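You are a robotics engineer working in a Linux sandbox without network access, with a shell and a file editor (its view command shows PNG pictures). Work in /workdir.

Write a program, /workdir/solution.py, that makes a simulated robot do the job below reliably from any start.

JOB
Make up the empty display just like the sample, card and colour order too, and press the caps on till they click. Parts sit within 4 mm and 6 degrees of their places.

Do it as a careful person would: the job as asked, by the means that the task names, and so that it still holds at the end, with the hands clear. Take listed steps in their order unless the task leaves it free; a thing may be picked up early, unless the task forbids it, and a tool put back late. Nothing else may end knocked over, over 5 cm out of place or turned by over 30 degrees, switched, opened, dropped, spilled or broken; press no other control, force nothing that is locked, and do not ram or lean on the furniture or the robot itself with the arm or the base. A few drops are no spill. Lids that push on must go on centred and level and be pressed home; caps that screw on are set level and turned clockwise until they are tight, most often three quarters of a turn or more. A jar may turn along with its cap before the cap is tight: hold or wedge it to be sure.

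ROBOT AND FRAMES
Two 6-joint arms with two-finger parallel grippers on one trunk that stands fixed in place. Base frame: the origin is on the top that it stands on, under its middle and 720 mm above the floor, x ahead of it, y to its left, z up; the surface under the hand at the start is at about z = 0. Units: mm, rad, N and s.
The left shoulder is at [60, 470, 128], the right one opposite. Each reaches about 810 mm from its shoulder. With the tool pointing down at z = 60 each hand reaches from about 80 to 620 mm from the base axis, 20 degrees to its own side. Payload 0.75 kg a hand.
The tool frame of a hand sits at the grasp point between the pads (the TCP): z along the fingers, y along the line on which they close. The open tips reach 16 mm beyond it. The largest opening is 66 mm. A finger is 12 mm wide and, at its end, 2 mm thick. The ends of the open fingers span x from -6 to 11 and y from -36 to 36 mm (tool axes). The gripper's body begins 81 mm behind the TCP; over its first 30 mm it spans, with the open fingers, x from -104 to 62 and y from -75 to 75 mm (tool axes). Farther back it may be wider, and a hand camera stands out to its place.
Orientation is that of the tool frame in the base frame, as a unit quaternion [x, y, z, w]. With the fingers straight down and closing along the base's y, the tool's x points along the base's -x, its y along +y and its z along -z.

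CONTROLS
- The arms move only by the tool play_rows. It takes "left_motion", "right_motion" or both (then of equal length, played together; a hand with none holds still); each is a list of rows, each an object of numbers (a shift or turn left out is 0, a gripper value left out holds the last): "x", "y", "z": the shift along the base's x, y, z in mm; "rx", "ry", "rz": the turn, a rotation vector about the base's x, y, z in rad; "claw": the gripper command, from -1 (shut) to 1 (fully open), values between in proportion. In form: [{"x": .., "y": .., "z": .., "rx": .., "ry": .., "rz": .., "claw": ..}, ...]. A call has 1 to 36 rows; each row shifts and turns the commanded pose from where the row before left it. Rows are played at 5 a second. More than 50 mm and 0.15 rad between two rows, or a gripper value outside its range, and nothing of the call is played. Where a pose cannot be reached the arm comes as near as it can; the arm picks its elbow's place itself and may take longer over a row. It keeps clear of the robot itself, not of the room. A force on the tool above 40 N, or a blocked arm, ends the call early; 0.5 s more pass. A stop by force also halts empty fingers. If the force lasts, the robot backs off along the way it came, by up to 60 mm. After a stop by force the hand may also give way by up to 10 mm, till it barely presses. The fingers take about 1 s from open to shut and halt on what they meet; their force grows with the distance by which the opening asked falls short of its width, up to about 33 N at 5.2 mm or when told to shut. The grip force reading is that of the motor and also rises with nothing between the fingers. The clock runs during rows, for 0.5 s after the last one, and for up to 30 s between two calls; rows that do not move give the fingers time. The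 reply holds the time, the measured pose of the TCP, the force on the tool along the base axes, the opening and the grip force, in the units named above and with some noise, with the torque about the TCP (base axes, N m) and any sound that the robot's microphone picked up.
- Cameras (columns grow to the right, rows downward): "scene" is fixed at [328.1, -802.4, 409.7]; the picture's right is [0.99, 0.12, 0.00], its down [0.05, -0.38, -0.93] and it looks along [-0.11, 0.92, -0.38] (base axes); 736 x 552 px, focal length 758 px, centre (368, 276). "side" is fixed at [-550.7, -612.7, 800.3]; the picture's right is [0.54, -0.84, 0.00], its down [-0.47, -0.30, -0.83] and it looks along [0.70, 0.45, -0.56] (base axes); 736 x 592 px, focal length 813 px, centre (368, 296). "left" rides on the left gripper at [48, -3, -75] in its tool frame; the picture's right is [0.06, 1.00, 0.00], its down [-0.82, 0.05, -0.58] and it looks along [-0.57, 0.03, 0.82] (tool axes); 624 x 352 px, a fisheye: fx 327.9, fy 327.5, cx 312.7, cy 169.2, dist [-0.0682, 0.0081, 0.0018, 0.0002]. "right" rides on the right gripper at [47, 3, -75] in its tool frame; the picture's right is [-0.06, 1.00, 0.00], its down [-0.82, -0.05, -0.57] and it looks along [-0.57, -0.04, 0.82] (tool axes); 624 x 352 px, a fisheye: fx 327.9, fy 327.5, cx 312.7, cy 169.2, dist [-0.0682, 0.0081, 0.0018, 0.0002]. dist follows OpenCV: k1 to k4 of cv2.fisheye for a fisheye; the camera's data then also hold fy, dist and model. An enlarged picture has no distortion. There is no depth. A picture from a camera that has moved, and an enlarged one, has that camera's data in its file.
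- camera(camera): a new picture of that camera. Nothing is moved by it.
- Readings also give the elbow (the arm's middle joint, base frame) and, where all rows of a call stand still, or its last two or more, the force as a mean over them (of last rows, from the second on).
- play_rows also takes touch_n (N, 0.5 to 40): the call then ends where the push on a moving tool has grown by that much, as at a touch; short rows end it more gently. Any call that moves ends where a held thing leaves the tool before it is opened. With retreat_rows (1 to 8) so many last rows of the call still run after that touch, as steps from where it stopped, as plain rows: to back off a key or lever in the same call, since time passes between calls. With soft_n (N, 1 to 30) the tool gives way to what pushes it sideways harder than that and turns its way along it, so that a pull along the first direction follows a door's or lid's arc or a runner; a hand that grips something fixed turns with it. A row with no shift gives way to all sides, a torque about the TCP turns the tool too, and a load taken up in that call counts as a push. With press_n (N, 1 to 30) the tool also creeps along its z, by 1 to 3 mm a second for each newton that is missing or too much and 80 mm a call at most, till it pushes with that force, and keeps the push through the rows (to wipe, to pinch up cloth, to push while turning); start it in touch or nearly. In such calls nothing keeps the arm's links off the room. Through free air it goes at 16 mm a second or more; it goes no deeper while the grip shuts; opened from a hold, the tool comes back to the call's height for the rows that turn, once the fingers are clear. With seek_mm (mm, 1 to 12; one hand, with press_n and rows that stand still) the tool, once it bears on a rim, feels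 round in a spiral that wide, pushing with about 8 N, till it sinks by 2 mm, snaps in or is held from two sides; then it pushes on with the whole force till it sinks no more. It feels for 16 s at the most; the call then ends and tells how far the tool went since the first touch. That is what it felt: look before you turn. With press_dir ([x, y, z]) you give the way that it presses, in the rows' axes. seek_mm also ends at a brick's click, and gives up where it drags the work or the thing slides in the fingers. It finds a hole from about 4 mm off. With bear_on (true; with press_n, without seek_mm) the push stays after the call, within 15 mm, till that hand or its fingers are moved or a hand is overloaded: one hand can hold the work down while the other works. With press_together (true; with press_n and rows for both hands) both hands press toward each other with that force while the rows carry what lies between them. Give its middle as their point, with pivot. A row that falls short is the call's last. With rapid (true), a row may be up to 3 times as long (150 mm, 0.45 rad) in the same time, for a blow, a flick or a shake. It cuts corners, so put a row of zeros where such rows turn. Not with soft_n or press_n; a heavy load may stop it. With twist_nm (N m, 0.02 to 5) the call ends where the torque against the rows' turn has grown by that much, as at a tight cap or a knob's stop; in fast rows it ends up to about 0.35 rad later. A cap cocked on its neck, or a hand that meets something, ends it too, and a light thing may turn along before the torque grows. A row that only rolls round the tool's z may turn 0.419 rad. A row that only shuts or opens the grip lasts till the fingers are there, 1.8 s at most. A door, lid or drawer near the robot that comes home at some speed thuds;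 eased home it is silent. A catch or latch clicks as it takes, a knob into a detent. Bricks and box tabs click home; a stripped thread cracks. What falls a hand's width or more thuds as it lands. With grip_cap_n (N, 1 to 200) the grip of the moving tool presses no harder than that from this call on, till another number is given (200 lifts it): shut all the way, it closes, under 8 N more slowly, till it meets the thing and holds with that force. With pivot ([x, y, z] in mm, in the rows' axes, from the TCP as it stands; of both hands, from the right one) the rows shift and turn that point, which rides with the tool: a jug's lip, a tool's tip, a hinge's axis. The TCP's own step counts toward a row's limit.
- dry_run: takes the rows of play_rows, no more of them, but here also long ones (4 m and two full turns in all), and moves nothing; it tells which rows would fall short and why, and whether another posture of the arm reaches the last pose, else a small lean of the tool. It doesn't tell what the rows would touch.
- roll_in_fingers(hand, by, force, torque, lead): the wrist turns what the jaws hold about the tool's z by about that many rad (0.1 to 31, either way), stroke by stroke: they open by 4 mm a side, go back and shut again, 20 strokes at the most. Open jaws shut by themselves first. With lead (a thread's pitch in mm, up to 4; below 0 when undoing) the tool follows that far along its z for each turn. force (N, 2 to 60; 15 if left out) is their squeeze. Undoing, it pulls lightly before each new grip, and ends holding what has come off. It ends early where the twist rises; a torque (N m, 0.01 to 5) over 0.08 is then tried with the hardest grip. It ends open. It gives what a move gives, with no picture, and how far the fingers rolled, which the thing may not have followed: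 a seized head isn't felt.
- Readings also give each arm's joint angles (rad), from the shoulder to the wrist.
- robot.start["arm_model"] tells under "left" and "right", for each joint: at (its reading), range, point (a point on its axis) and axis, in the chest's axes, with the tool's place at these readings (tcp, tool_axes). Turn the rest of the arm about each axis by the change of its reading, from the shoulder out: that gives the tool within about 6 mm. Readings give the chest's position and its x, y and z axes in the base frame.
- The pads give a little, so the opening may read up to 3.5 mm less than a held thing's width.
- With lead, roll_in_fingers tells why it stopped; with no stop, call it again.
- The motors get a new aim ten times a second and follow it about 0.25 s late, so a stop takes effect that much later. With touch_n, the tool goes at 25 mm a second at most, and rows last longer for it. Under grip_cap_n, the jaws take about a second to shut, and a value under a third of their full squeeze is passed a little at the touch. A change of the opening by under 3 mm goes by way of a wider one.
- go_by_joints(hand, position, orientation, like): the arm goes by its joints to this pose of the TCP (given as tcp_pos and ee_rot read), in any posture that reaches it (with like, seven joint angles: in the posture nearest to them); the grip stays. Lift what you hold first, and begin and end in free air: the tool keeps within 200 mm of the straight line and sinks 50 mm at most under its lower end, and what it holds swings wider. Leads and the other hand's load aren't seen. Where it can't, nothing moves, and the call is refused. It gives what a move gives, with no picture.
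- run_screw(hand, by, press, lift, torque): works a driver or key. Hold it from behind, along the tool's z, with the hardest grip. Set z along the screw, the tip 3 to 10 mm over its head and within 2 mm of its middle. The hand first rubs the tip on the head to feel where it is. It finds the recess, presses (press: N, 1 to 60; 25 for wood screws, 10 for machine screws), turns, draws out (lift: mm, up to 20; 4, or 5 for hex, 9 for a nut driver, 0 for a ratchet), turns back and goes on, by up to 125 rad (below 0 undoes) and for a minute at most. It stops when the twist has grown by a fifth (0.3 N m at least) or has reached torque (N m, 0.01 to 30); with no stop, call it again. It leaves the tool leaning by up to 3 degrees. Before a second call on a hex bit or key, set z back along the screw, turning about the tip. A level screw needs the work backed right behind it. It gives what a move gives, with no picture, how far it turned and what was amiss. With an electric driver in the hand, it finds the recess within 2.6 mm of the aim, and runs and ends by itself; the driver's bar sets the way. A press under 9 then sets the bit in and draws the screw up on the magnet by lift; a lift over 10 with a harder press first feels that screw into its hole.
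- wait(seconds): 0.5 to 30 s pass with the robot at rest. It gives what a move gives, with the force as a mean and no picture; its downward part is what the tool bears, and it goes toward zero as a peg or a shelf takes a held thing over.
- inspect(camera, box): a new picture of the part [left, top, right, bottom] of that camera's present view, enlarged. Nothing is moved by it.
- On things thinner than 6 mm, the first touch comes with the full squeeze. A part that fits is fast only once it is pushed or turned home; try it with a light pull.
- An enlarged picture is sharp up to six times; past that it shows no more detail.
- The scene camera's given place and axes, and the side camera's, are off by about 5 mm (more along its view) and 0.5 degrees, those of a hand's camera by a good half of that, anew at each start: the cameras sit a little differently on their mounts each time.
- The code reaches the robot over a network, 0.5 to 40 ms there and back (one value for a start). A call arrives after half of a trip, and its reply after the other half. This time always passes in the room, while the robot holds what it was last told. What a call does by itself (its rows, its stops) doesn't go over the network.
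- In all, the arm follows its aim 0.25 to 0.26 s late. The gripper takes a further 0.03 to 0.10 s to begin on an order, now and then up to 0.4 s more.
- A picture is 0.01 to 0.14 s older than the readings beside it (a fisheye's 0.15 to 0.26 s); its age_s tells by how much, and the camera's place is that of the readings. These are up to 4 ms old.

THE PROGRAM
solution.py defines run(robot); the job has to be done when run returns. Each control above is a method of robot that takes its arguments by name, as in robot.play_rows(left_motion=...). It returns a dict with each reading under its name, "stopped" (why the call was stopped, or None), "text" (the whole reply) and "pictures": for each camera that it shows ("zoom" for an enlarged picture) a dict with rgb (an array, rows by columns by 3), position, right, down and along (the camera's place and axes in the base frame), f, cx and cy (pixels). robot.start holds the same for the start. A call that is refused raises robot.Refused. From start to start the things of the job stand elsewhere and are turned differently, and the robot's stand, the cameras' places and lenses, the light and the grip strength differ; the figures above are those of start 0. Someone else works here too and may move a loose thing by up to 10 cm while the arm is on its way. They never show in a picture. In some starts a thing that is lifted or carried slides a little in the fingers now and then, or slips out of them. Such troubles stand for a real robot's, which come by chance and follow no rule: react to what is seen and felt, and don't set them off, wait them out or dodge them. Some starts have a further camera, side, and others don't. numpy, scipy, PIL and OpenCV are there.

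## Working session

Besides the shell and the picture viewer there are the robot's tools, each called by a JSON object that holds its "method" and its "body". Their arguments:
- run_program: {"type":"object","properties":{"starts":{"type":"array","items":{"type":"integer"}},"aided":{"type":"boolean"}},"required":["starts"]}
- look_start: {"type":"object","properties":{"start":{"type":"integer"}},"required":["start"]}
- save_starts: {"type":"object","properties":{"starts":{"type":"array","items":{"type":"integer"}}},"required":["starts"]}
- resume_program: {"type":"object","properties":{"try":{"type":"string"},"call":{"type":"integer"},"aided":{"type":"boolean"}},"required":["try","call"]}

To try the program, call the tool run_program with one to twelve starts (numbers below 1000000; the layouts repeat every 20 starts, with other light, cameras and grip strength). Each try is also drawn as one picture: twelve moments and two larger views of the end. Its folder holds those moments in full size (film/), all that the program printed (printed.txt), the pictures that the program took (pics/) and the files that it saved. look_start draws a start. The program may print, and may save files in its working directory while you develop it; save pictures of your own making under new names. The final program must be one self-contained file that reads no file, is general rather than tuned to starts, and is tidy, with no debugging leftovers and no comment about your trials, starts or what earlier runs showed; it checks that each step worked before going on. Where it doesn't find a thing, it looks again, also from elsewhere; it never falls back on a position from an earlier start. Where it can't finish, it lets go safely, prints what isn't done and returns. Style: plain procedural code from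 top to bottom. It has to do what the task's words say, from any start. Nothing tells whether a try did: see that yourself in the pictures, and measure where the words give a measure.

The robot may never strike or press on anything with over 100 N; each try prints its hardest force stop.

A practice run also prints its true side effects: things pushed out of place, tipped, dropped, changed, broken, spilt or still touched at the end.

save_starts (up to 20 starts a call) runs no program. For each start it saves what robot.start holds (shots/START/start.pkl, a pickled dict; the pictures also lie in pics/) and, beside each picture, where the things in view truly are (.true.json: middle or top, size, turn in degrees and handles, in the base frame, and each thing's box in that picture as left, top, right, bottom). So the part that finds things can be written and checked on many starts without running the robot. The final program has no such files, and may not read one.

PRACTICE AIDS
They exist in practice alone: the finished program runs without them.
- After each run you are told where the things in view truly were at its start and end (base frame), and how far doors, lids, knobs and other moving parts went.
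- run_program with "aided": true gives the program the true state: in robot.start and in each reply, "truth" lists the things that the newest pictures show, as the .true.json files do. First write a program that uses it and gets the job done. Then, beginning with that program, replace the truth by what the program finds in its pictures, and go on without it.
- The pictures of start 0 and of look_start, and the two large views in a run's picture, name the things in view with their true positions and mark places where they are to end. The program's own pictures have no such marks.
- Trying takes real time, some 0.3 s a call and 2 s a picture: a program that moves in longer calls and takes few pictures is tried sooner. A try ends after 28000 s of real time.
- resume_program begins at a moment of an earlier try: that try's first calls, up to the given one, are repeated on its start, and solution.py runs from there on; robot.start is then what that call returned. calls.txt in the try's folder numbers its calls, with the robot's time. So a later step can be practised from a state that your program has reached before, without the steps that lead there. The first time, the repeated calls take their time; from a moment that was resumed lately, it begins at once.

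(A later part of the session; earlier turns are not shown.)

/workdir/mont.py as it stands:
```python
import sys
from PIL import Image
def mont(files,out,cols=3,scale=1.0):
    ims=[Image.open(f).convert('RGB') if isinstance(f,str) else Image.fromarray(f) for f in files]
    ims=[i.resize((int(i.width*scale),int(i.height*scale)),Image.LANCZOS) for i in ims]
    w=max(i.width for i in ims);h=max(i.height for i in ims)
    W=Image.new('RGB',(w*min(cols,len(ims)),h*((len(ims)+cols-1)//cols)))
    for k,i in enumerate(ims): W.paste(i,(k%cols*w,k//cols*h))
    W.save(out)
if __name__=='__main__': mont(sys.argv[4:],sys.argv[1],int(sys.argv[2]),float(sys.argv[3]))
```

{"method": "run_program", "body": {"starts": [6100,7101,8102,9103,10104,11105,12106,13107,14108,15109,16110,17111]}}

```text
start 6100: the program ran to its end; ended at 831 s after 496 calls; force stops 0; side effects: none; picture: runs/025_start6100/film.png
truly, at the start (base frame, mm): display block middle [231.0, -107.0, 17.0], turned -160.0 degrees; header card middle [496.0, 111.0, 79.0], turned -75.0 degrees; clear tube middle [255.0, 204.0, 52.0], turned -68.0 degrees; brown cone middle [347.0, -237.0, 48.0], turned -88.0 degrees; clear tube middle [274.0, 158.0, 52.0], turned -68.0 degrees; pink cone middle [297.0, -239.0, 48.0], turned -88.0 degrees; clear tube middle [302.0, 223.0, 52.0], turned -68.0 degrees; white cone middle [349.0, -287.0, 48.0], turned -88.0 degrees; clear tube middle [320.0, 176.0, 52.0], turned -68.0 degrees; green cone middle [299.0, -289.0, 48.0], turned -88.0 degrees; brown cap middle [444.0, -262.0, 8.0], turned -12.0 degrees; pink cap middle [397.0, 29.0, 8.0], turned 20.0 degrees; white cap middle [401.0, -157.0, 8.0], turned 87.0 degrees; green cap middle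 [135.0, -215.0, 8.0], turned 154.0 degrees; cone rack middle [323.0, -263.0, 14.0], turned -88.0 degrees; tube rack middle [288.0, 190.0, 15.0], turned -68.0 degrees
truly, at the end (base frame, mm): display block middle [231.0, -107.0, 17.0], turned -160.0 degrees; header card middle [240.0, -132.0, 81.0], turned -160.0 degrees; clear tube middle [290.0, -69.0, 55.0], turned 143.0 degrees; brown cone middle [289.0, -69.0, 54.0], turned 170.0 degrees; clear tube middle [247.0, -85.0, 55.0], turned 135.0 degrees; pink cone middle [245.0, -84.0, 54.0], turned 144.0 degrees; clear tube middle [203.0, -100.0, 55.0], turned 109.0 degrees; white cone middle [203.0, -101.0, 54.0], turned -177.0 degrees; clear tube middle [160.0, -117.0, 55.0], turned 119.0 degrees; green cone middle [160.0, -116.0, 54.0], turned 179.0 degrees; brown cap middle [290.0, -69.0, 97.0], turned -4.0 degrees; pink cap middle [247.0, -85.0, 97.0], turned 21.0 degrees; white cap middle [203.0, -100.0, 97.0], turned 113.0 degrees; green cap middle [160.0, -117.0, 97.0], turned 35.0 degrees; cone rack middle [319.0, -265.0, 14.0], turned -89.0 degrees; tube rack middle [287.0, 192.0, 15.0], turned -68.0 degrees
The display is made up.

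start 7101: the program ran to its end; ended at 1800 s after 925 calls; force stops 0; side effects: none; picture: runs/025_start7101/film.png
truly, at the start (base frame, mm): display block middle [117.0, 238.0, 17.0], turned 47.0 degrees; header card middle [469.0, 159.0, 79.0], turned -86.0 degrees; clear tube middle [265.0, 313.0, 52.0], turned -94.0 degrees; brown cone middle [426.0, -166.0, 48.0], turned -96.0 degrees; clear tube middle [261.0, 263.0, 52.0], turned -94.0 degrees; pink cone middle [377.0, -161.0, 48.0], turned -96.0 degrees; clear tube middle [315.0, 309.0, 52.0], turned -94.0 degrees; white cone middle [421.0, -216.0, 48.0], turned -96.0 degrees; clear tube middle [311.0, 259.0, 52.0], turned -94.0 degrees; green cone middle [372.0, -211.0, 48.0], turned -96.0 degrees; brown cap middle [337.0, 113.0, 8.0], turned 105.0 degrees; pink cap middle [349.0, 178.0, 8.0], turned -85.0 degrees; white cap middle [285.0, -268.0, 8.0], turned 10.0 degrees; green cap middle [382.0, 64.0, 8.0], turned 91.0 degrees; cone rack middle [399.0, -189.0, 14.0], turned -96.0 degrees; card holder middle [467.0, 159.0, 12.0], turned -86.0 degrees
truly, at the end (base frame, mm): display block middle [118.0, 237.0, 17.0], turned 47.0 degrees; header card middle [97.0, 257.0, 81.0], turned 47.0 degrees; clear tube middle [82.0, 176.0, 55.0], turned -25.0 degrees; brown cone middle [81.0, 176.0, 54.0], turned 34.0 degrees; clear tube middle [114.0, 210.0, 55.0], turned -4.0 degrees; pink cone middle [114.0, 210.0, 54.0], turned 65.0 degrees; clear tube middle [145.0, 243.0, 55.0], turned -126.0 degrees; white cone middle [145.0, 243.0, 54.0], turned -168.0 degrees; clear tube middle [177.0, 276.0, 55.0], turned -132.0 degrees; green cone middle [176.0, 275.0, 54.0],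 turned -2.0 degrees; brown cap middle [82.0, 176.0, 97.0], turned 60.0 degrees; pink cap middle [114.0, 210.0, 97.0], turned 50.0 degrees; white cap middle [145.0, 243.0, 97.0], turned 160.0 degrees; green cap middle [177.0, 276.0, 97.0], turned -92.0 degrees; tube rack middle [283.0, 288.0, 15.0], turned -96.0 degrees
Looking again: tube 1 is not seen in the block.
Looking again: tube 1 is not seen in the block.
Looking again: tube 1 is not seen in the block.
Looking again: tube 1 is not seen in the block.
Looking again: tube 1 is not seen in the block.
Looking again: tube 1 is not seen in the block.
Looking again: tube 1 is not seen in the block.
Looking again: the card does not go into its slot.
The display is made up.

start 8102: the program ran to its end; ended at 814 s after 516 calls; force stops 0; side effects: none; picture: runs/025_start8102/film.png
truly, at the start (base frame, mm): display block middle [222.0, -4.0, 17.0], turned -52.0 degrees; header card middle [444.0, 163.0, 79.0], turned -70.0 degrees; clear tube middle [188.0, 260.0, 52.0], turned -123.0 degrees; brown cone middle [294.0, -261.0, 48.0], turned -73.0 degrees; clear tube middle [161.0, 218.0, 52.0], turned -123.0 degrees; pink cone middle [246.0, -276.0, 48.0], turned -73.0 degrees; clear tube middle [230.0, 233.0, 52.0], turned -123.0 degrees; white cone middle [309.0, -309.0, 48.0], turned -73.0 degrees; clear tube middle [203.0, 191.0, 52.0], turned -123.0 degrees; green cone middle [261.0, -323.0, 48.0], turned -73.0 degrees; brown cap middle [373.0, -158.0, 8.0], turned -20.0 degrees; pink cap middle [296.0, -163.0, 8.0], turned -107.0 degrees; white cap middle [421.0, -148.0, 8.0], turned -91.0 degrees; green cap middle [80.0, -84.0, 8.0], turned -90.0 degrees; card holder middle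 [442.0, 162.0, 12.0], turned -70.0 degrees; sample display middle [525.0, -60.0, 77.0], turned -93.0 degrees
truly, at the end (base frame, mm): display block middle [222.0, -4.0, 17.0], turned -51.0 degrees; header card middle [245.0, 15.0, 81.0], turned -51.0 degrees; clear tube middle [224.0, -31.0, 55.0], turned 73.0 degrees; brown cone middle [165.0, 40.0, 54.0], turned 88.0 degrees; clear tube middle [166.0, 40.0, 55.0], turned -117.0 degrees; pink cone middle [194.0, 4.0, 54.0], turned 89.0 degrees; clear tube middle [252.0, -67.0, 55.0], turned 63.0 degrees; white cone middle [224.0, -31.0, 54.0], turned 87.0 degrees; clear tube middle [195.0, 4.0, 55.0], turned -104.0 degrees; green cone middle [251.0, -68.0, 54.0], turned 68.0 degrees; brown cap middle [166.0, 40.0, 97.0], turned -151.0 degrees; pink cap middle [195.0, 4.0, 97.0], turned -71.0 degrees; white cap middle [224.0, -31.0, 97.0], turned -165.0 degrees; green cap middle [252.0, -67.0, 97.0], turned 2.0 degrees; cone rack middle [276.0, -294.0, 14.0], turned -73.0 degrees; tube rack middle [194.0, 228.0, 15.0], turned -122.0 degrees
The display is made up.

start 9103: the program ran to its end; ended at 902 s after 567 calls; force stops 0; side effects: none; picture: runs/025_start9103/film.png
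truly, at the start (base frame, mm): display block middle [200.0, -156.0, 17.0], turned 77.0 degrees; header card middle [402.0, 172.0, 79.0], turned -70.0 degrees; clear tube middle [220.0, 139.0, 52.0], turned -60.0 degrees; brown cone middle [417.0, -305.0, 48.0], turned -88.0 degrees; clear tube middle [246.0, 96.0, 52.0], turned -60.0 degrees; pink cone middle [367.0, -307.0, 48.0], turned -88.0 degrees; clear tube middle [264.0, 164.0, 52.0], turned -60.0 degrees; white cone middle [419.0, -355.0, 48.0], turned -88.0 degrees; clear tube middle [289.0, 121.0, 52.0], turned -60.0 degrees; green cone middle [369.0, -357.0, 48.0], turned -88.0 degrees; brown cap middle [335.0, -74.0, 8.0], turned 50.0 degrees; pink cap middle [404.0, -458.0, 8.0], turned -62.0 degrees; white cap middle [268.0, 5.0, 8.0], turned -131.0 degrees; green cap middle [118.0, 43.0, 8.0], turned -112.0 degrees; cone rack middle [393.0, -331.0, 14.0], turned -88.0 degrees; card holder middle [400.0, 171.0, 12.0], turned -70.0 degrees
truly, at the end (base frame, mm): display block middle [200.0, -157.0, 17.0], turned 77.0 degrees; header card middle [173.0, -150.0, 81.0], turned 77.0 degrees; clear tube middle [201.0, -228.0, 55.0], turned 108.0 degrees; brown cone middle [200.0, -228.0, 54.0], turned -36.0 degrees; clear tube middle [210.0, -183.0, 55.0], turned 85.0 degrees; pink cone middle [210.0, -184.0, 54.0], turned -28.0 degrees; clear tube middle [220.0, -138.0, 55.0], turned -74.0 degrees; white cone middle [221.0, -139.0, 54.0], turned -12.0 degrees; clear tube middle [232.0, -93.0, 55.0], turned -85.0 degrees; green cone middle [234.0, -92.0, 54.0], turned 107.0 degrees; brown cap middle [201.0, -228.0, 97.0], turned 58.0 degrees; pink cap middle [210.0, -183.0, 97.0], turned 83.0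 degrees; white cap middle [220.0, -138.0, 97.0], turned 91.0 degrees; green cap middle [232.0, -93.0, 97.0], turned -76.0 degrees; cone rack middle [391.0, -332.0, 14.0], turned -88.0 degrees
The display is made up.

start 10104: the program ran to its end; ended at 880 s after 555 calls; force stops 0; side effects: none; picture: runs/025_start10104/film.png
truly, at the start (base frame, mm): display block middle [424.0, 1.0, 17.0], turned -19.0 degrees; header card middle [397.0, 195.0, 79.0], turned -88.0 degrees; clear tube middle [256.0, 231.0, 52.0], turned -116.0 degrees; brown cone middle [365.0, -191.0, 48.0], turned -60.0 degrees; clear tube middle [234.0, 186.0, 52.0], turned -116.0 degrees; pink cone middle [321.0, -216.0, 48.0], turned -60.0 degrees; clear tube middle [301.0, 209.0, 52.0], turned -116.0 degrees; white cone middle [390.0, -235.0, 48.0], turned -60.0 degrees; clear tube middle [279.0, 164.0, 52.0], turned -116.0 degrees; green cone middle [346.0, -259.0, 48.0], turned -60.0 degrees; brown cap middle [285.0, -109.0, 8.0], turned -169.0 degrees; pink cap middle [231.0, -333.0, 8.0], turned -79.0 degrees; white cap middle [221.0, -61.0, 8.0], turned 123.0 degrees; green cap middle [139.0, -236.0, 8.0], turned -114.0 degrees; card holder middle [395.0, 195.0, 12.0], turned -88.0 degrees; tube rack middle [268.0, 198.0, 15.0], turned -116.0 degrees
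truly, at the end (base frame, mm): display block middle [424.0, 2.0, 17.0], turned -19.0 degrees; header card middle [433.0, 27.0, 81.0], turned -19.0 degrees; clear tube middle [441.0, -21.0, 55.0], turned 154.0 degrees; brown cone middle [354.0, 10.0, 54.0], turned 77.0 degrees; clear tube middle [353.0, 9.0, 55.0], turned 92.0 degrees; pink cone middle [397.0, -5.0, 54.0], turned 100.0 degrees; clear tube middle [485.0, -35.0, 55.0], turned 111.0 degrees; white cone middle [441.0, -19.0, 54.0], turned 42.0 degrees; clear tube middle [397.0, -6.0, 55.0], turned 105.0 degrees; green cone middle [486.0, -35.0, 54.0], turned 81.0 degrees; brown cap middle [353.0, 9.0, 97.0], turned -172.0 degrees; pink cap middle [397.0, -6.0, 97.0], turned 70.0 degrees; white cap middle [441.0, -21.0, 97.0], turned -111.0 degrees; green cap middle [485.0, -35.0, 97.0], turned 161.0 degrees; cone rack middle [355.0, -227.0, 14.0], turned -61.0 degrees; tube rack middle [265.0, 200.0, 15.0], turned -116.0 degrees
The display is made up.

start 11105: the program ran to its end; ended at 844 s after 524 calls; force stops 0; side effects: none; picture: runs/025_start11105/film.png
truly, at the start (base frame, mm): display block middle [358.0, 10.0, 17.0], turned 33.0 degrees; header card middle [408.0, 225.0, 79.0], turned -92.0 degrees; clear tube middle [251.0, 296.0, 52.0], turned -87.0 degrees; brown cone middle [464.0, -131.0, 48.0], turned -65.0 degrees; clear tube middle [254.0, 246.0, 52.0], turned -87.0 degrees; pink cone middle [419.0, -152.0, 48.0], turned -65.0 degrees; clear tube middle [301.0, 298.0, 52.0], turned -87.0 degrees; white cone middle [485.0, -176.0, 48.0], turned -65.0 degrees; clear tube middle [304.0, 248.0, 52.0], turned -87.0 degrees; green cone middle [440.0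, -197.0, 48.0], turned -65.0 degrees; brown cap middle [165.0, 7.0, 8.0], turned -21.0 degrees; pink cap middle [103.0, -1.0, 8.0], turned -87.0 degrees; white cap middle [346.0, -225.0, 8.0], turned 56.0 degrees; green cap middle [281.0, -261.0, 8.0], turned 33.0 degrees; card holder middle [405.0, 225.0, 12.0], turned -92.0 degrees; tube rack middle [277.0, 272.0, 15.0], turned -87.0 degrees
truly, at the end (base frame, mm): display block middle [358.0, 10.0, 17.0], turned 33.0 degrees; header card middle [344.0, 33.0, 81.0], turned 33.0 degrees; clear tube middle [310.0, -41.0, 55.0], turned 56.0 degrees; brown cone middle [311.0, -41.0, 54.0], turned -51.0 degrees; clear tube middle [348.0, -16.0, 55.0], turned 42.0 degrees; pink cone middle [350.0, -17.0, 54.0], turned 85.0 degrees; clear tube middle [387.0, 9.0, 55.0], turned -113.0 degrees; white cone middle [387.0, 11.0, 54.0], turned -38.0 degrees; clear tube middle [425.0, 35.0, 55.0], turned -84.0 degrees; green cone middle [427.0, 33.0, 54.0], turned 35.0 degrees; brown cap middle [310.0, -41.0, 97.0], turned 89.0 degrees; pink cap middle [348.0, -16.0, 97.0], turned 34.0 degrees; white cap middle [387.0, 9.0, 97.0], turned -142.0 degrees; green cap middle [425.0, 35.0, 97.0], turned -124.0 degrees; tube rack middle [273.0, 276.0, 15.0], turned -87.0 degrees; card holder middle [404.0, 226.0, 12.0], turned -92.0 degrees
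The display is made up.

start 12106: the program ran to its end; ended at 886 s after 521 calls; force stops 0; side effects: none; picture: runs/025_start12106/film.png
truly, at the start (base frame, mm): display block middle [452.0, 16.0, 17.0], turned -88.0 degrees; header card middle [440.0, 253.0, 79.0], turned -72.0 degrees; clear tube middle [238.0, 179.0, 52.0], turned -90.0 degrees; brown cone middle [341.0, -68.0, 48.0], turned -85.0 degrees; clear tube middle [238.0, 129.0, 52.0], turned -90.0 degrees; pink cone middle [291.0, -72.0, 48.0], turned -85.0 degrees; clear tube middle [288.0, 178.0, 52.0], turned -90.0 degrees; white cone middle [345.0, -118.0, 48.0], turned -85.0 degrees; clear tube middle [288.0, 128.0, 52.0], turned -90.0 degrees; green cone middle [295.0, -122.0, 48.0], turned -85.0 degrees; brown cap middle [149.0, 70.0, 8.0], turned -129.0 degrees; pink cap middle [424.0, -150.0, 8.0], turned 116.0 degrees; white cap middle [497.0, -243.0, 8.0], turned 102.0 degrees; green cap middle [217.0, -14.0, 8.0], turned 54.0 degrees; tube rack middle [263.0, 154.0, 15.0], turned -90.0 degrees; card holder middle [438.0, 252.0, 12.0], turned -72.0 degrees
truly, at the end (base frame, mm): display block middle [452.0, 16.0, 17.0], turned -88.0 degrees; header card middle [481.0, 16.0, 81.0], turned -89.0 degrees; clear tube middle [433.0, 85.0, 55.0], turned -81.0 degrees; brown cone middle [433.0, 82.0, 54.0], turned -70.0 degrees; clear tube middle [435.0, 38.0, 55.0], turned 41.0 degrees; pink cone middle [435.0, 37.0, 54.0], turned -69.0 degrees; clear tube middle [437.0, -8.0, 55.0], turned 109.0 degrees; white cone middle [438.0, -8.0, 54.0], turned -180.0 degrees; clear tube middle [437.0, -54.0, 55.0], turned -114.0 degrees; green cone middle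 [437.0, -54.0, 54.0], turned 142.0 degrees; brown cap middle [433.0, 85.0, 97.0], turned 15.0 degrees; pink cap middle [435.0, 38.0, 97.0], turned 44.0 degrees; white cap middle [437.0, -8.0, 97.0], turned -108.0 degrees; green cap middle [437.0, -54.0, 97.0], turned -111.0 degrees; card holder middle [438.0, 252.0, 12.0], turned -71.0 degrees
The display is made up.

start 13107: the program ran to its end; ended at 829 s after 510 calls; force stops 0; side effects: none; picture: runs/025_start13107/film.png
truly, at the start (base frame, mm): display block middle [237.0, -13.0, 17.0], turned 178.0 degrees; header card middle [434.0, 231.0, 79.0], turned -114.0 degrees; clear tube middle [188.0, 146.0, 52.0], turned -93.0 degrees; brown cone middle [435.0, -161.0, 48.0], turned -93.0 degrees; clear tube middle [185.0, 96.0, 52.0], turned -93.0 degrees; pink cone middle [385.0, -158.0, 48.0], turned -93.0 degrees; clear tube middle [238.0, 144.0, 52.0], turned -93.0 degrees; white cone middle [432.0, -211.0, 48.0], turned -93.0 degrees; clear tube middle [235.0, 94.0, 52.0], turned -93.0 degrees; green cone middle [382.0, -208.0, 48.0], turned -93.0 degrees; brown cap middle [403.0, 58.0, 8.0], turned -14.0 degrees; pink cap middle [213.0, -100.0, 8.0], turned -65.0 degrees; white cap middle [244.0, -253.0, 8.0], turned 135.0 degrees; green cap middle [347.0, 114.0, 8.0], turned 127.0 degrees; tube rack middle [212.0, 120.0, 15.0], turned -93.0 degrees; card holder middle [432.0, 232.0, 12.0], turned -114.0 degrees
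truly, at the end (base frame, mm): display block middle [236.0, -14.0, 17.0], turned 178.0 degrees; header card middle [235.0, -40.0, 81.0], turned 178.0 degrees; clear tube middle [306.0, 0.0, 55.0], turned -97.0 degrees; brown cone middle [307.0, 0.0, 54.0], turned 40.0 degrees; clear tube middle [260.0, 1.0, 55.0], turned 24.0 degrees; pink cone middle [260.0, 0.0, 54.0], turned 55.0 degrees; clear tube middle [214.0, 2.0, 55.0], turned 170.0 degrees; white cone middle [216.0, 1.0, 54.0], turned 78.0 degrees; clear tube middle [168.0, 4.0, 55.0], turned -97.0 degrees; green cone middle [170.0, 3.0, 54.0], turned 62.0 degrees; brown cap middle [306.0, 0.0, 97.0], turned 27.0 degrees; pink cap middle [260.0, 1.0, 97.0], turned -62.0 degrees; white cap middle [214.0, 2.0, 97.0], turned -90.0 degrees; green cap middle [168.0, 4.0, 97.0], turned 87.0 degrees; card holder middle [430.0, 233.0, 12.0], turned -114.0 degrees
The display is made up.

start 14108: the program ran to its end; ended at 980 s after 614 calls; force stops 0; side effects: none; picture: runs/025_start14108/film.png
truly, at the start (base frame, mm): display block middle [230.0, -54.0, 17.0], turned -63.0 degrees; header card middle [394.0, 57.0, 79.0], turned -95.0 degrees; clear tube middle [122.0, 198.0, 52.0], turned -63.0 degrees; brown cone middle [276.0, -223.0, 48.0], turned -100.0 degrees; clear tube middle [145.0, 154.0, 52.0], turned -63.0 degrees; pink cone middle [227.0, -215.0, 48.0], turned -100.0 degrees; clear tube middle [167.0, 221.0, 52.0], turned -63.0 degrees; white cone middle [268.0, -272.0, 48.0], turned -100.0 degrees; clear tube middle [189.0, 176.0, 52.0], turned -63.0 degrees; green cone middle [218.0, -264.0, 48.0], turned -100.0 degrees; brown cap middle [46.0, -206.0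, 8.0], turned 84.0 degrees; pink cap middle [367.0, -163.0, 8.0], turned 76.0 degrees; white cap middle [50.0, -106.0, 8.0], turned 19.0 degrees; green cap middle [457.0, -233.0, 8.0], turned 153.0 degrees; card holder middle [391.0, 58.0, 12.0], turned -95.0 degrees; tube rack middle [156.0, 187.0, 15.0], turned -63.0 degrees
truly, at the end (base frame, mm): display block middle [230.0, -54.0, 17.0], turned -63.0 degrees; header card middle [253.0, -43.0, 80.0], turned -63.0 degrees; clear tube middle [184.0, 0.0, 55.0], turned 178.0 degrees; brown cone middle [185.0, -2.0, 54.0], turned 81.0 degrees; clear tube middle [205.0, -41.0, 55.0], turned 157.0 degrees; pink cone middle [204.0, -42.0, 54.0], turned 53.0 degrees; clear tube middle [226.0, -82.0, 55.0], turned 134.0 degrees; white cone middle [225.0, -84.0, 54.0], turned 72.0 degrees; clear tube middle [246.0, -123.0, 55.0], turned 159.0 degrees; green cone middle [245.0, -123.0, 54.0], turned -75.0 degrees; brown cap middle [184.0, 0.0, 97.0], turned 148.0 degrees; pink cap middle [205.0, -41.0, 97.0], turned 156.0 degrees; white cap middle [226.0, -82.0, 97.0], turned 132.0 degrees; green cap middle [246.0, -123.0, 97.0], turned 43.0 degrees; cone rack middle [246.0, -245.0, 14.0], turned -100.0 degrees; tube rack middle [154.0, 190.0, 15.0], turned -64.0 degrees
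The display is made up.

start 15109: the program ran to its end; ended at 891 s after 537 calls; force stops 0; side effects: none; picture: runs/025_start15109/film.png
truly, at the start (base frame, mm): display block middle [274.0, -25.0, 17.0], turned 4.0 degrees; header card middle [384.0, 210.0, 79.0], turned -80.0 degrees; clear tube middle [187.0, 244.0, 52.0], turned -70.0 degrees; brown cone middle [471.0, -135.0, 48.0], turned -78.0 degrees; clear tube middle [205.0, 197.0, 52.0], turned -70.0 degrees; pink cone middle [422.0, -145.0, 48.0], turned -78.0 degrees; clear tube middle [234.0, 262.0, 52.0], turned -70.0 degrees; white cone middle [482.0, -184.0, 48.0], turned -78.0 degrees; clear tube middle [252.0, 215.0, 52.0], turned -70.0 degrees; green cone middle [433.0, -194.0, 48.0], turned -78.0 degrees; brown cap middle [327.0, -359.0, 8.0], turned -129.0 degrees; pink cap middle [428.0, 69.0, 8.0], turned 84.0 degrees; white cap middle [67.0, -81.0, 8.0], turned -35.0 degrees; green cap middle [292.0, -167.0, 8.0], turned 23.0 degrees; card holder middle [382.0, 209.0, 12.0], turned -80.0 degrees; tube rack middle [219.0, 229.0, 15.0], turned -70.0 degrees
truly, at the end (base frame, mm): display block middle [273.0, -24.0, 17.0], turned 4.0 degrees; header card middle [271.0, 4.0, 81.0], turned 4.0 degrees; clear tube middle [206.0, -44.0, 55.0], turned 164.0 degrees; brown cone middle [205.0, -43.0, 54.0], turned -65.0 degrees; clear tube middle [251.0, -41.0, 55.0], turned -176.0 degrees; pink cone middle [250.0, -40.0, 54.0], turned 168.0 degrees; clear tube middle [298.0, -38.0, 55.0], turned 160.0 degrees; white cone middle [297.0, -37.0, 54.0], turned -53.0 degrees; clear tube middle [344.0, -34.0, 55.0], turned 151.0 degrees; green cone middle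 [341.0, -33.0, 54.0], turned 170.0 degrees; brown cap middle [206.0, -44.0, 97.0], turned -87.0 degrees; pink cap middle [251.0, -41.0, 97.0], turned 89.0 degrees; white cap middle [298.0, -38.0, 97.0], turned -133.0 degrees; green cap middle [344.0, -34.0, 97.0], turned 149.0 degrees; tube rack middle [218.0, 232.0, 15.0], turned -70.0 degrees
The display is made up.

start 16110: the program ran to its end; ended at 840 s after 518 calls; force stops 0; side effects: none; picture: runs/025_start16110/film.png
truly, at the start (base frame, mm): display block middle [320.0, 115.0, 17.0], turned -44.0 degrees; header card middle [504.0, 256.0, 79.0], turned -77.0 degrees; clear tube middle [337.0, 356.0, 52.0], turned -106.0 degrees; brown cone middle [408.0, -175.0, 48.0], turned -103.0 degrees; clear tube middle [323.0, 308.0, 52.0], turned -106.0 degrees; pink cone middle [360.0, -163.0, 48.0], turned -103.0 degrees; clear tube middle [385.0, 342.0, 52.0], turned -106.0 degrees; white cone middle [397.0, -223.0, 48.0], turned -103.0 degrees; clear tube middle [371.0, 294.0, 52.0], turned -106.0 degrees; green cone middle [348.0, -212.0, 48.0], turned -103.0 degrees; brown cap middle [157.0, -133.0, 8.0], turned -99.0 degrees; pink cap middle [290.0, -219.0, 8.0], turned -174.0 degrees; white cap middle [333.0, -74.0, 8.0], turned -171.0 degrees; green cap middle [468.0, 101.0, 8.0], turned -85.0 degrees; cone rack middle [378.0, -193.0, 14.0], turned -103.0 degrees; tube rack middle [354.0, 325.0, 15.0], turned -106.0 degrees
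truly, at the end (base frame, mm): display block middle [321.0, 114.0, 17.0], turned -44.0 degrees; header card middle [342.0, 135.0, 81.0], turned -44.0 degrees; clear tube middle [326.0, 88.0, 55.0], turned -142.0 degrees; brown cone middle [261.0, 148.0, 54.0], turned 109.0 degrees; clear tube middle [260.0, 151.0, 55.0], turned -136.0 degrees; pink cone middle [293.0, 120.0, 54.0], turned 153.0 degrees; clear tube middle [358.0, 55.0, 55.0], turned -70.0 degrees; white cone middle [329.0, 86.0, 54.0], turned -161.0 degrees; clear tube middle [293.0, 120.0, 55.0], turned -107.0 degrees; green cone middle [359.0, 52.0, 54.0], turned 158.0 degrees; brown cap middle [260.0, 151.0, 97.0], turned 142.0 degrees; pink cap middle [293.0, 120.0, 97.0], turned 47.0 degrees; white cap middle [326.0, 88.0, 97.0], turned 146.0 degrees; green cap middle [358.0, 55.0, 97.0], turned -41.0 degrees; tube rack middle [349.0, 326.0, 15.0], turned -105.0 degrees
The display is made up.

start 17111: the program ran to its end; ended at 1406 s after 871 calls; force stops 0; side effects: none; picture: runs/025_start17111/film.png
truly, at the start (base frame, mm): display block middle [397.0, -12.0, 17.0], turned 175.0 degrees; header card middle [462.0, 238.0, 79.0], turned -119.0 degrees; clear tube middle [258.0, 214.0, 52.0], turned -81.0 degrees; brown cone middle [336.0, -147.0, 48.0], turned -92.0 degrees; clear tube middle [266.0, 164.0, 52.0], turned -81.0 degrees; pink cone middle [286.0, -145.0, 48.0], turned -92.0 degrees; clear tube middle [308.0, 221.0, 52.0], turned -81.0 degrees; white cone middle [334.0, -197.0, 48.0], turned -92.0 degrees; clear tube middle [316.0, 172.0, 52.0], turned -81.0 degrees; green cone middle [284.0, -195.0, 48.0], turned -92.0 degrees; brown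 cap middle [283.0, 81.0, 8.0], turned 10.0 degrees; pink cap middle [219.0, -329.0, 8.0], turned 150.0 degrees; white cap middle [411.0, 133.0, 8.0], turned 35.0 degrees; green cap middle [149.0, -143.0, 8.0], turned -69.0 degrees; cone rack middle [310.0, -171.0, 14.0], turned -92.0 degrees; tube rack middle [287.0, 193.0, 15.0], turned -81.0 degrees
truly, at the end (base frame, mm): display block middle [397.0, -12.0, 17.0], turned 175.0 degrees; header card middle [394.0, -40.0, 81.0], turned 174.0 degrees; clear tube middle [468.0, -4.0, 55.0], turned 156.0 degrees; brown cone middle [468.0, -3.0, 54.0], turned 130.0 degrees; clear tube middle [421.0, 1.0, 55.0], turned 147.0 degrees; pink cone middle [421.0, 1.0, 54.0], turned 176.0 degrees; clear tube middle [376.0, 6.0, 55.0], turned 126.0 degrees; white cone middle [377.0, 4.0, 54.0], turned 126.0 degrees; clear tube middle [330.0, 10.0, 55.0], turned 109.0 degrees; green cone middle [329.0, 10.0, 54.0], turned 144.0 degrees; brown cap middle [468.0, -4.0, 97.0], turned -132.0 degrees; pink cap middle [421.0, 1.0, 97.0], turned -40.0 degrees; white cap middle [376.0, 6.0, 97.0], turned 7.0 degrees; green cap middle [330.0, 10.0, 97.0], turned 137.0 degrees; tube rack middle [285.0, 195.0, 15.0], turned -80.0 degrees
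Looking again: the tube 1 does not go in.
Looking again: the tube 4 does not go in.
The display is made up.
```

```bash
cd /workdir; grep -cE "TROUBLE|BLOCKED" runs/025_start*/log.txt | xargs; grep -E "MOVED|LOST|STOPPED" runs/025_start*/log.txt | cut -c1-160; grep -nE "PLAN|watch|tube 1|TROUBLE" runs/025_start7101/log.txt | cut -c1-170 | head -70
```

```text
runs/025_start10104/log.txt:6 runs/025_start11105/log.txt:2 runs/025_start12106/log.txt:2 runs/025_start13107/log.txt:1 runs/025_start14108/log.txt:12 runs/025_start15109/log.txt:4 runs/025_start16110/log.txt:2 runs/025_start17111/log.txt:26 runs/025_start6100/log.txt:0 runs/025_start7101/log.txt:9 runs/025_start8102/log.txt:4 runs/025_start9103/log.txt:3
18:[40 73s] things {'block': [120.2, 238.7, 0.0], 'sample': [630.0, 45.3, 0.0], 'cone rack': [405.3, -185.6, 0.0], 'holder': [470.0, 162.8, 0.0], 'tube rack': [290.2, 288
19:[40 73s] PLAN tube 1 0.01 0.01 left 10.00 [-3.84  0.27 88.44]
21:[42 105s]   fit tube 1 0.73 113 [-0.04 -0.04 -0.08 -0.13  0.28 -0.  ]
23:[45 108s]   fit tube 1 0.67 127 [ 0.    0.   -0.11  0.17  0.13 -0.  ]
25:[47 112s] gripped tube 1 20.20
26:[51 121s] watch right 1.81 [330.  38.  45.] 300.00
30:[54 126s]   held tube 1 0.50 295 [0.62 0.92 1.44 0.39 0.15 0.  ]
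35:[61 136s]   held tube 1 0.65 281 [ 0.57  0.31 -0.38  0.15 -0.41  0.  ]
44:[73 151s]   fit tube 1 0.64 211 [ 0.01 -0.08  0.21  0.27  0.27 -0.  ]
45:[73 151s] SITS tube 1 [ 0.23 -0.3   0.21] 0.38
46:[73 151s] PLAN tube 2 0.01 0.01 left 10.00 [-3.77  0.8  88.44]
53:[85 177s] watch right 2.17 [300.  25. 270.] 300.00
73:[109 208s] PLAN tube 3 0.01 0.01 left 10.00 [ 2.15 -3.19 88.44]
80:[121 230s] watch right 2.24 [300.  25. 225.] 300.00
109:[150 268s] PLAN tube 4 0.01 0.01 left 10.00 [ 1.69 -3.46 88.44]
116:[162 290s] watch right 2.47 [300.  25. 315.] 380.00
138:[189 325s] PLAN brown cone 0.53 0.53 right 40.00 [-6.9   1.47 83.52]
145:[203 361s] watch left 1.76 [ 15.  50. 315.] 300.00
148:[206 366s]   fit tube 1 0.70 114 [ 0.02  0.02 -0.03  0.27 -0.11 -0.  ]
152:[209 368s]   fit tube 1 0.70 100 [-0.03 -0.03  0.07  0.01  0.12  0.  ]
164:[220 381s] PLAN pink cone 0.82 0.82 right 50.00 [-5.56  5.37 82.23]
171:[233 416s] watch left 1.85 [ 30.  50. 315.] 300.00
189:[252 438s] PLAN white cone 1.47 1.47 right 60.00 [ 5.47 -6.08 80.83]
213:[282 487s] PLAN green cone 1.71 1.71 left 60.00 [-1.98  7.94 80.83]
220:[298 529s] watch right 1.92 [285.  25. 270.] 380.00
236:[316 548s] PLAN brown cap 0.01 0.01 left 10.00 [ 0.67 -3.79 19.94]
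242:[329 573s] watch right 2.04 [315.  25. 180.] 300.00
245:[332 579s]   fit tube 1 0.34 146 [-0.05 -0.03 -0.06 -0.24  0.1   0.  ]
246:[332 579s] TROUBLE tube 1 is not seen in the block
254:[374 677s] watch right 1.74 [315.  25. 180.] 300.00
257:[377 682s]   fit tube 1 0.35 110 [ 0.03  0.05 -0.11  0.52 -0.2  -0.  ]
258:[377 682s] TROUBLE tube 1 is not seen in the block
266:[420 782s] watch right 2.07 [315.  25. 180.] 300.00
269:[423 787s]   fit tube 1 0.34 117 [ 0.02  0.05 -0.11  0.39 -0.17 -0.  ]
270:[423 787s] TROUBLE tube 1 is not seen in the block
278:[465 888s] watch right 2.49 [315.  25. 180.] 300.00
281:[468 893s]   fit tube 1 0.29 109 [ 0.02  0.04 -0.08  0.22 -0.17 -0.  ]
282:[468 893s] TROUBLE tube 1 is not seen in the block
290:[510 992s] watch right 1.92 [315.  25. 180.] 300.00
293:[513 997s]   fit tube 1 0.30 106 [ 0.03  0.06 -0.11  0.37 -0.17 -0.  ]
294:[513 997s] TROUBLE tube 1 is not seen in the block
302:[556 1097s] watch right 2.34 [315.  25. 180.] 300.00
305:[559 1102s]   fit tube 1 0.34 131 [-0.04 -0.04 -0.02 -0.18  0.08 -0.  ]
306:[559 1102s] TROUBLE tube 1 is not seen in the block
314:[601 1204s] watch right 2.16 [315.  25. 180.] 300.00
317:[604 1209s]   fit tube 1 0.29 109 [ 0.03  0.03 -0.07  0.22 -0.15 -0.  ]
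318:[604 1209s] TROUBLE tube 1 is not seen in the block
326:[646 1308s] watch right 2.12 [315.  25. 180.] 300.00
329:[649 1314s]   fit tube 1 0.39 108 [ 0.05  0.05 -0.11  0.45 -0.23 -0.  ]
335:[654 1318s]   fit tube 1 0.49 75 [ 0.   -0.04  0.05 -0.02  0.05  0.  ]
351:[668 1335s] PLAN pink cap 0.01 0.01 left -0.00 [ 1.1   2.25 20.5 ]
357:[681 1368s] watch right 1.52 [285.  25. 270.] 300.00
377:[701 1392s] PLAN white cap inf 2.01 right 10.00 [ 2.58  2.86 19.94]
384:[720 1428s] PLAN white cap 0.01 0.01 left 10.00 [-3.12  2.26 19.94]
390:[734 1454s] watch right 2.53 [285.  25. 270.] 380.00
411:[758 1482s] PLAN green cap 0.01 0.01 left -0.00 [ 0.09  2.5  20.5 ]
417:[772 1514s] watch right 2.69 [315.  25.  45.] 300.00
438:[795 1541s] PLAN card 0.01 0.01 left -0.00 [ -2.5  -0.  122. ]
445:[812 1580s] watch right 2.02 [315.  25. 135.] 380.00
446:[815 1586s] watch right 3.00 [255.  50. 270.] 470.00
452:[826 1602s] watch right 1.68 [315.  25.  45.] 380.00
465:[838 1619s] watch right 2.79 [255.  50. 270.] 470.00
472:[840 1623s] TROUBLE the card does not go into its slot
477:[880 1722s] watch right 2.48 [315.  25. 135.] 380.00
478:[883 1728s] watch right 2.89 [255.  50. 270.] 470.00
485:[894 1749s] watch right 2.17 [315.  25.  45.] 380.00
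497:[904 1762s] watch right 2.68 [255.  50. 270.] 470.00
506:[914 1775s] watch right 2.17 [315.  25.  45.] 380.00
```

```bash
cd /workdir && export OMP_NUM_THREADS=1 OPENBLAS_NUM_THREADS=1; python3 mont.py v/m.jpg 3 0.85 $(ls runs/025_start7101/dbg/* | grep -E "/(0332|0468)_.*tube") $(ls runs/025_start7101/dbg/* | grep -E "/0840_.*card"); sed -n 445,472p runs/025_start7101/log.txt | cut -c1-150
```

```text
[812 1580s] watch right 2.02 [315.  25. 135.] 380.00
[815 1586s] watch right 3.00 [255.  50. 270.] 470.00
[817 1592s]   block left 0.94 106 [ 0.05  0.71 -0.13  0.01 -0.1  -0.06]
[817 1592s]   block right 1.00 488 [ 0.33  1.25 -1.12  0.06 -0.05 -0.03]
[817 1592s]   block right 0.90 564 [-1.32  0.44 -2.13 -0.14  0.02 -0.14]
[817 1592s]   held card 0.90 263 [-1.1   0.87  1.02 -0.02 -0.61 -0.33]
[824 1602s] settle left 3 [-0.   -0.39 -0.48] [-0.05 -0.06  0.12]
[826 1602s] watch right 1.68 [315.  25.  45.] 380.00
[828 1607s]   block left 0.63 102 [ 0.03 -0.22 -0.29  0.01  0.01  0.1 ]
[828 1607s]   block right 0.84 460 [-0.54  1.38 -1.69 -0.13 -0.08 -0.16]
[828 1607s]   block right 0.96 472 [-0.27  2.1   0.64  0.29  0.14 -0.06]
[828 1607s]   held card 0.94 379 [ 0.36  0.11 -0.65  0.25 -0.18  0.28]
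[830 1610s] settle left 2 [ 0.26 -0.05  0.5 ] [-0.02  0.14  0.18]
[830 1610s] dip from [-52.98  -1.46   5.02]
[831 1612s] dip to [-47.16  -2.99  -3.46]
[832 1613s] dip to [-41.34  -3.64  -8.45]
[833 1615s] swing [[ 57.61  -0.89   8.17] [-61.51  -0.96  -6.31]]
[834 1616s] swing [[ 57.92  -1.     7.81] [-61.19  -1.01  -6.74]]
[835 1618s] swing [[ 55.4   -2.68   5.25] [-64.46  -3.06  -0.68]]
[836 1619s] swing [[ 49.23  -4.13   0.75] [-70.71  -4.08   4.71]]
[838 1619s] watch right 2.79 [255.  50. 270.] 470.00
[840 1623s]   block left 0.54 112 [-0.05 -0.34  0.43 -0.01 -0.01 -0.07]
[840 1623s]   block right 0.95 379 [-0.05  1.59  0.44  0.05 -0.03 -0.  ]
[840 1623s]   block right 0.86 430 [ 0.23 -0.61 -1.33 -0.11 -0.14 -0.2 ]
[840 1623s]   wider 0.76 (0.72 0.82 0.76 0.76 0.73 0.72 0.76 0.81 0.81 0.85 0.71 0.81 0.82 0.67 0.82)
[840 1623s]   held card 0.76 305 [-6.97  1.08  3.68  0.31  2.83  0.26]
[840 1623s] swung [[ 43.71  -3.73   0.12] [-75.9   -4.17   9.77]]
[840 1623s] TROUBLE the card does not go into its slot
```

View /workdir/v/m.jpg

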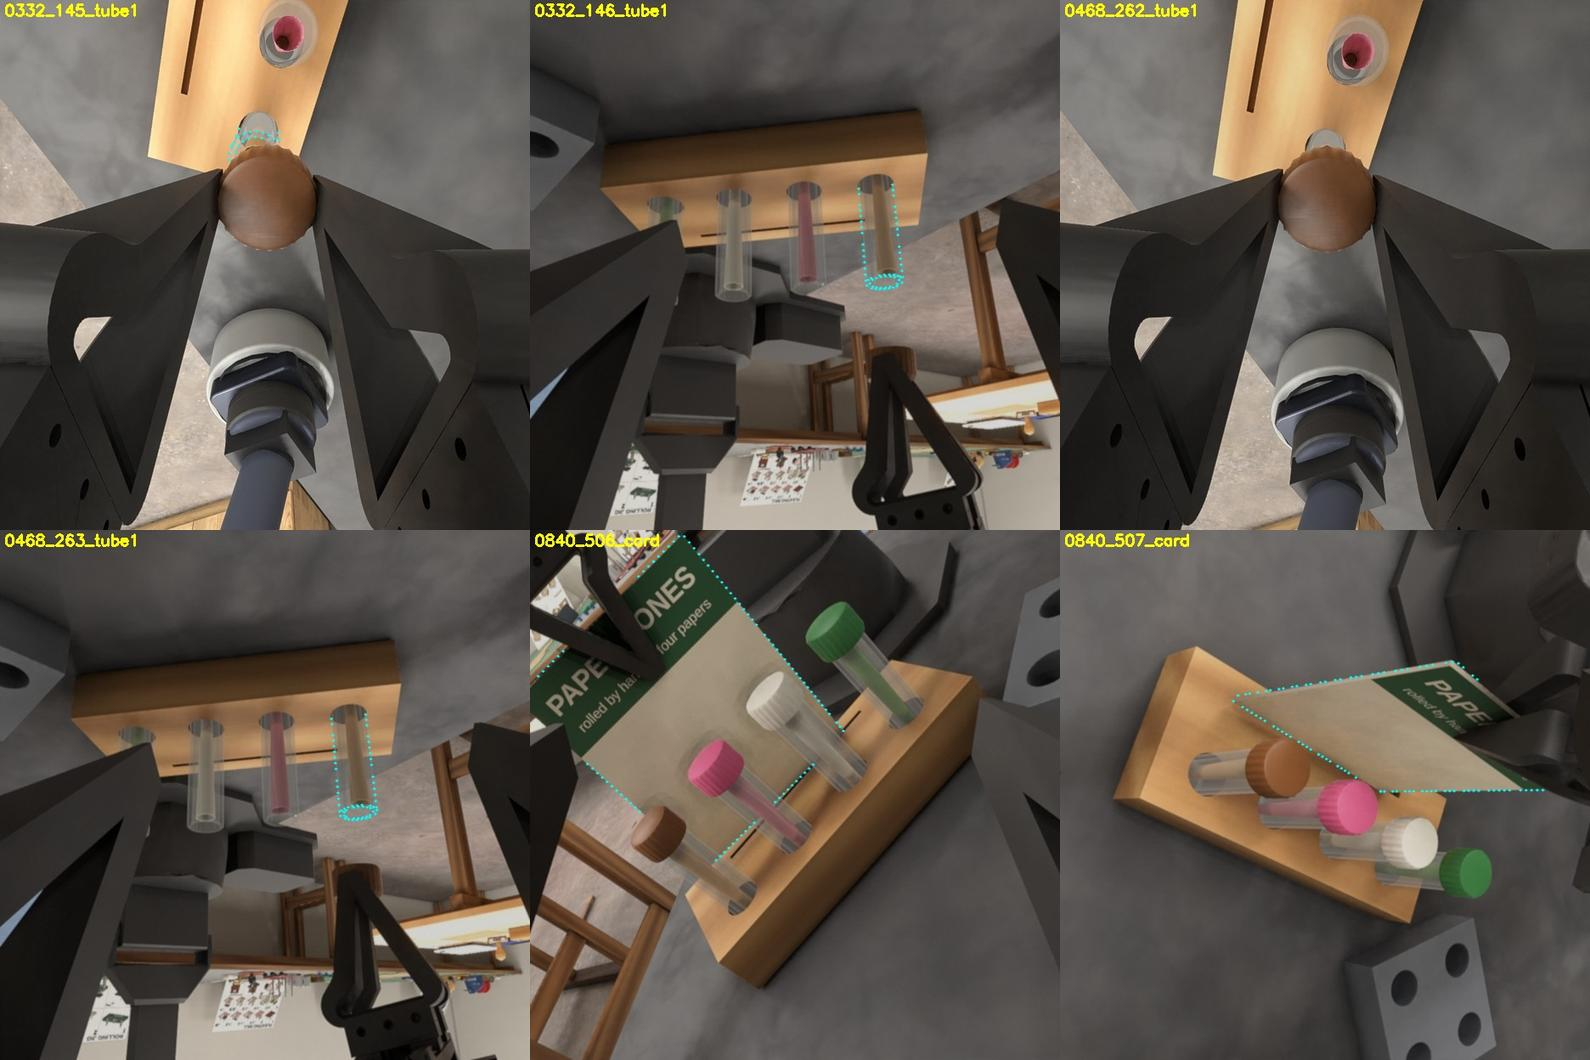

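```bash
cd /workdir && grep -E "PLAN|watch|held|dip|BLOCKED|TROUBLE|SITS" runs/025_start17111/log.txt | cut -c1-130 | head -90
```

```text
[40 74s] PLAN tube 1 0.21 0.21 left 30.00 [ 0.22 -6.16 86.68]
[51 125s] watch right 1.54 [240.  38. 270.] 380.00
[54 128s]   held tube 1 0.79 212 [-1.73  0.65  0.73  0.17  0.35  0.  ]
[61 136s]   held tube 1 0.85 272 [ 0.52 -0.18 -0.4  -0.17 -0.31 -0.  ]
[66 142s] dip from [-0.33  2.02  4.32]
[67 145s] dip to [-0.42  2.35 -1.11]
[67 145s] BLOCKED tube 1 0 0 0
[74 151s]   held tube 1 0.85 259 [ 0.08 -0.02 -0.11 -0.01 -0.07 -0.  ]
[79 157s] dip from [-0.48  3.06  7.42]
[80 160s] dip to [-0.96  1.36 -1.38]
[80 160s] BLOCKED tube 1 0 0.70 0.20
[90 171s]   held tube 1 0.84 279 [ 0.1   0.01  0.2   0.04 -0.11  0.  ]
[92 174s] dip from [-1.02  0.03  4.85]
[93 176s] dip to [-1.32  0.26 -2.05]
[94 178s] dip to [-2.9   1.23 -2.32]
[94 178s] BLOCKED tube 1 0 -0.70 -0.20
[100 184s]   held tube 1 0.84 265 [ 0.55 -3.41  0.02 -2.68 -0.37  0.01]
[105 191s] dip from [-0.44  0.88  6.96]
[106 194s] dip to [-0.45 -0.13 -2.06]
[107 196s] dip to [-2.58  1.12 -2.34]
[107 196s] BLOCKED tube 1 0.70 0 0.10
[114 202s]   held tube 1 0.83 278 [-0.08 -2.75  0.22 -2.06  0.05  0.  ]
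[119 208s] dip from [-1.36  0.58  4.75]
[120 211s] dip to [-1.05  1.13 -0.77]
[120 211s] BLOCKED tube 1 -0.70 0 -0.10
[126 217s]   held tube 1 0.85 263 [-0.01 -0.11 -0.06 -0.09  0.01  0.  ]
[131 224s] dip from [-0.67  3.32  5.3 ]
[132 226s] dip to [-1.75  4.33 -0.76]
[132 226s] BLOCKED tube 1 0 1.50 0.20
[141 236s]   held tube 1 0.82 282 [ 0.03 -0.08  0.1  -0.02 -0.05  0.  ]
[145 241s] dip from [-1.03 -0.81  5.98]
[146 244s] dip to [-1.9   0.22 -1.19]
[146 244s] BLOCKED tube 1 0 -1.50 -0.20
[147 245s] TROUBLE the tube 1 does not go in
[188 347s] watch right 1.28 [240.  38. 270.] 380.00
[191 350s]   held tube 1 0.74 240 [ 0.13  5.6   0.    4.17 -0.03 -0.02]
[198 358s]   held tube 1 0.87 268 [-0.02 -0.22 -0.74 -0.19 -0.01  0.  ]
[202 363s] dip from [-0.6   0.75  3.73]
[203 366s] dip to [-0.82 -0.18 -2.17]
[204 368s] dip to [-2.8   0.82 -2.5 ]
[204 368s] BLOCKED tube 1 0 0 0
[209 372s]   held tube 1 0.82 262 [-0.01 -3.63  0.14 -2.68  0.02  0.01]
[214 378s] dip from [-0.16  1.97  3.84]
[215 381s] dip to [-1.04  2.16 -0.78]
[215 381s] BLOCKED tube 1 0 0.70 0.20
[221 388s]   held tube 1 0.84 282 [-0.03  0.08 -0.06  0.06 -0.   -0.  ]
[226 394s] dip from [-2.    0.89  5.1 ]
[227 396s] dip to [-1.16 -0.11 -2.13]
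[228 398s] dip to [-2.62  0.93 -2.53]
[228 398s] BLOCKED tube 1 0 -0.70 -0.20
[234 404s]   held tube 1 0.84 267 [ 0.07 -2.69  0.05 -2.   -0.04  0.01]
[239 411s] dip from [0.48 0.24 5.26]
[240 413s] dip to [ 0.03 -0.31 -2.82]
[241 415s] dip to [  0.51  -0.78 -17.5 ]
[249 424s] SITS tube 1 [0.21 0.14 0.09] 0.24
[249 424s] PLAN tube 2 0.08 0.08 left 20.00 [ 0.18 -5.08 87.66]
[260 447s] watch right 0.90 [255.  38. 270.] 300.00
[263 449s]   held tube 2 0.76 217 [-1.1   0.23  1.24  0.17 -0.03 -0.01]
[270 457s]   held tube 2 0.81 287 [ 0.09 -0.02 -0.16 -0.04 -0.08 -0.  ]
[275 464s] dip from [-0.34  1.66  6.67]
[276 466s] dip to [-0.28  1.44 -1.35]
[276 466s] BLOCKED tube 2 0 0 0
[281 470s]   held tube 2 0.81 277 [-0.01 -0.06 -0.19 -0.04 -0.   -0.  ]
[286 477s] dip from [-0.03  1.48  3.35]
[287 479s] dip to [-0.86  0.61 -0.54]
[287 479s] BLOCKED tube 2 0 0.70 0.20
[294 486s]   held tube 2 0.86 292 [ 0.02  0.03  0.03  0.03 -0.03 -0.  ]
[299 492s] dip from [-0.44  0.57  4.01]
[300 495s] dip to [ 0.62 -1.02 -2.65]
[301 496s] dip to [  1.73  -2.67 -15.16]
[309 505s] SITS tube 2 [-0.14  0.25 -0.16] 0.25
[309 505s] PLAN tube 3 0.01 0.01 left 10.00 [ 2.15 -3.19 88.44]
[322 531s]   held tube 3 0.74 273 [-1.75  0.72  0.12  0.65  0.36 -0.  ]
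[331 541s]   held tube 3 0.75 296 [ 0.13 -0.03 -0.15 -0.03 -0.06  0.  ]
[336 548s] dip from [-1.06  0.45  4.9 ]
[337 550s] dip to [ 0.13 -0.25 -1.85]
[338 552s] dip to [  0.19  -1.43 -16.78]
[345 559s] SITS tube 3 [ 0.14  0.12 -0.11] 0.30
[345 559s] PLAN tube 4 0.01 0.01 left 10.00 [ 1.69 -3.46 88.44]
[356 584s] watch right 1.19 [240.  38. 270.] 300.00
[359 586s]   held tube 4 0.81 236 [-0.89  0.28  1.53  0.23 -0.22  0.  ]
[366 594s]   held tube 4 0.81 302 [ 0.11 -0.03  0.03 -0.05 -0.11  0.  ]
[371 600s] dip from [-2.05  1.94  5.82]
[372 603s] dip to [-1.24  1.4  -0.25]
[372 603s] BLOCKED tube 4 0 0 0
[377 607s]   held tube 4 0.80 297 [-0.05 -0.14  0.06 -0.13  0.03  0.  ]
[379 610s] dip from [-0.87  2.17  5.08]
[380 612s] dip to [-1.07  2.03 -0.83]
[380 612s] BLOCKED tube 4 0 0.70 0.20
[386 618s]   held tube 4 0.79 315 [ 0.13  0.15  0.1   0.09 -0.09 -0.  ]
```

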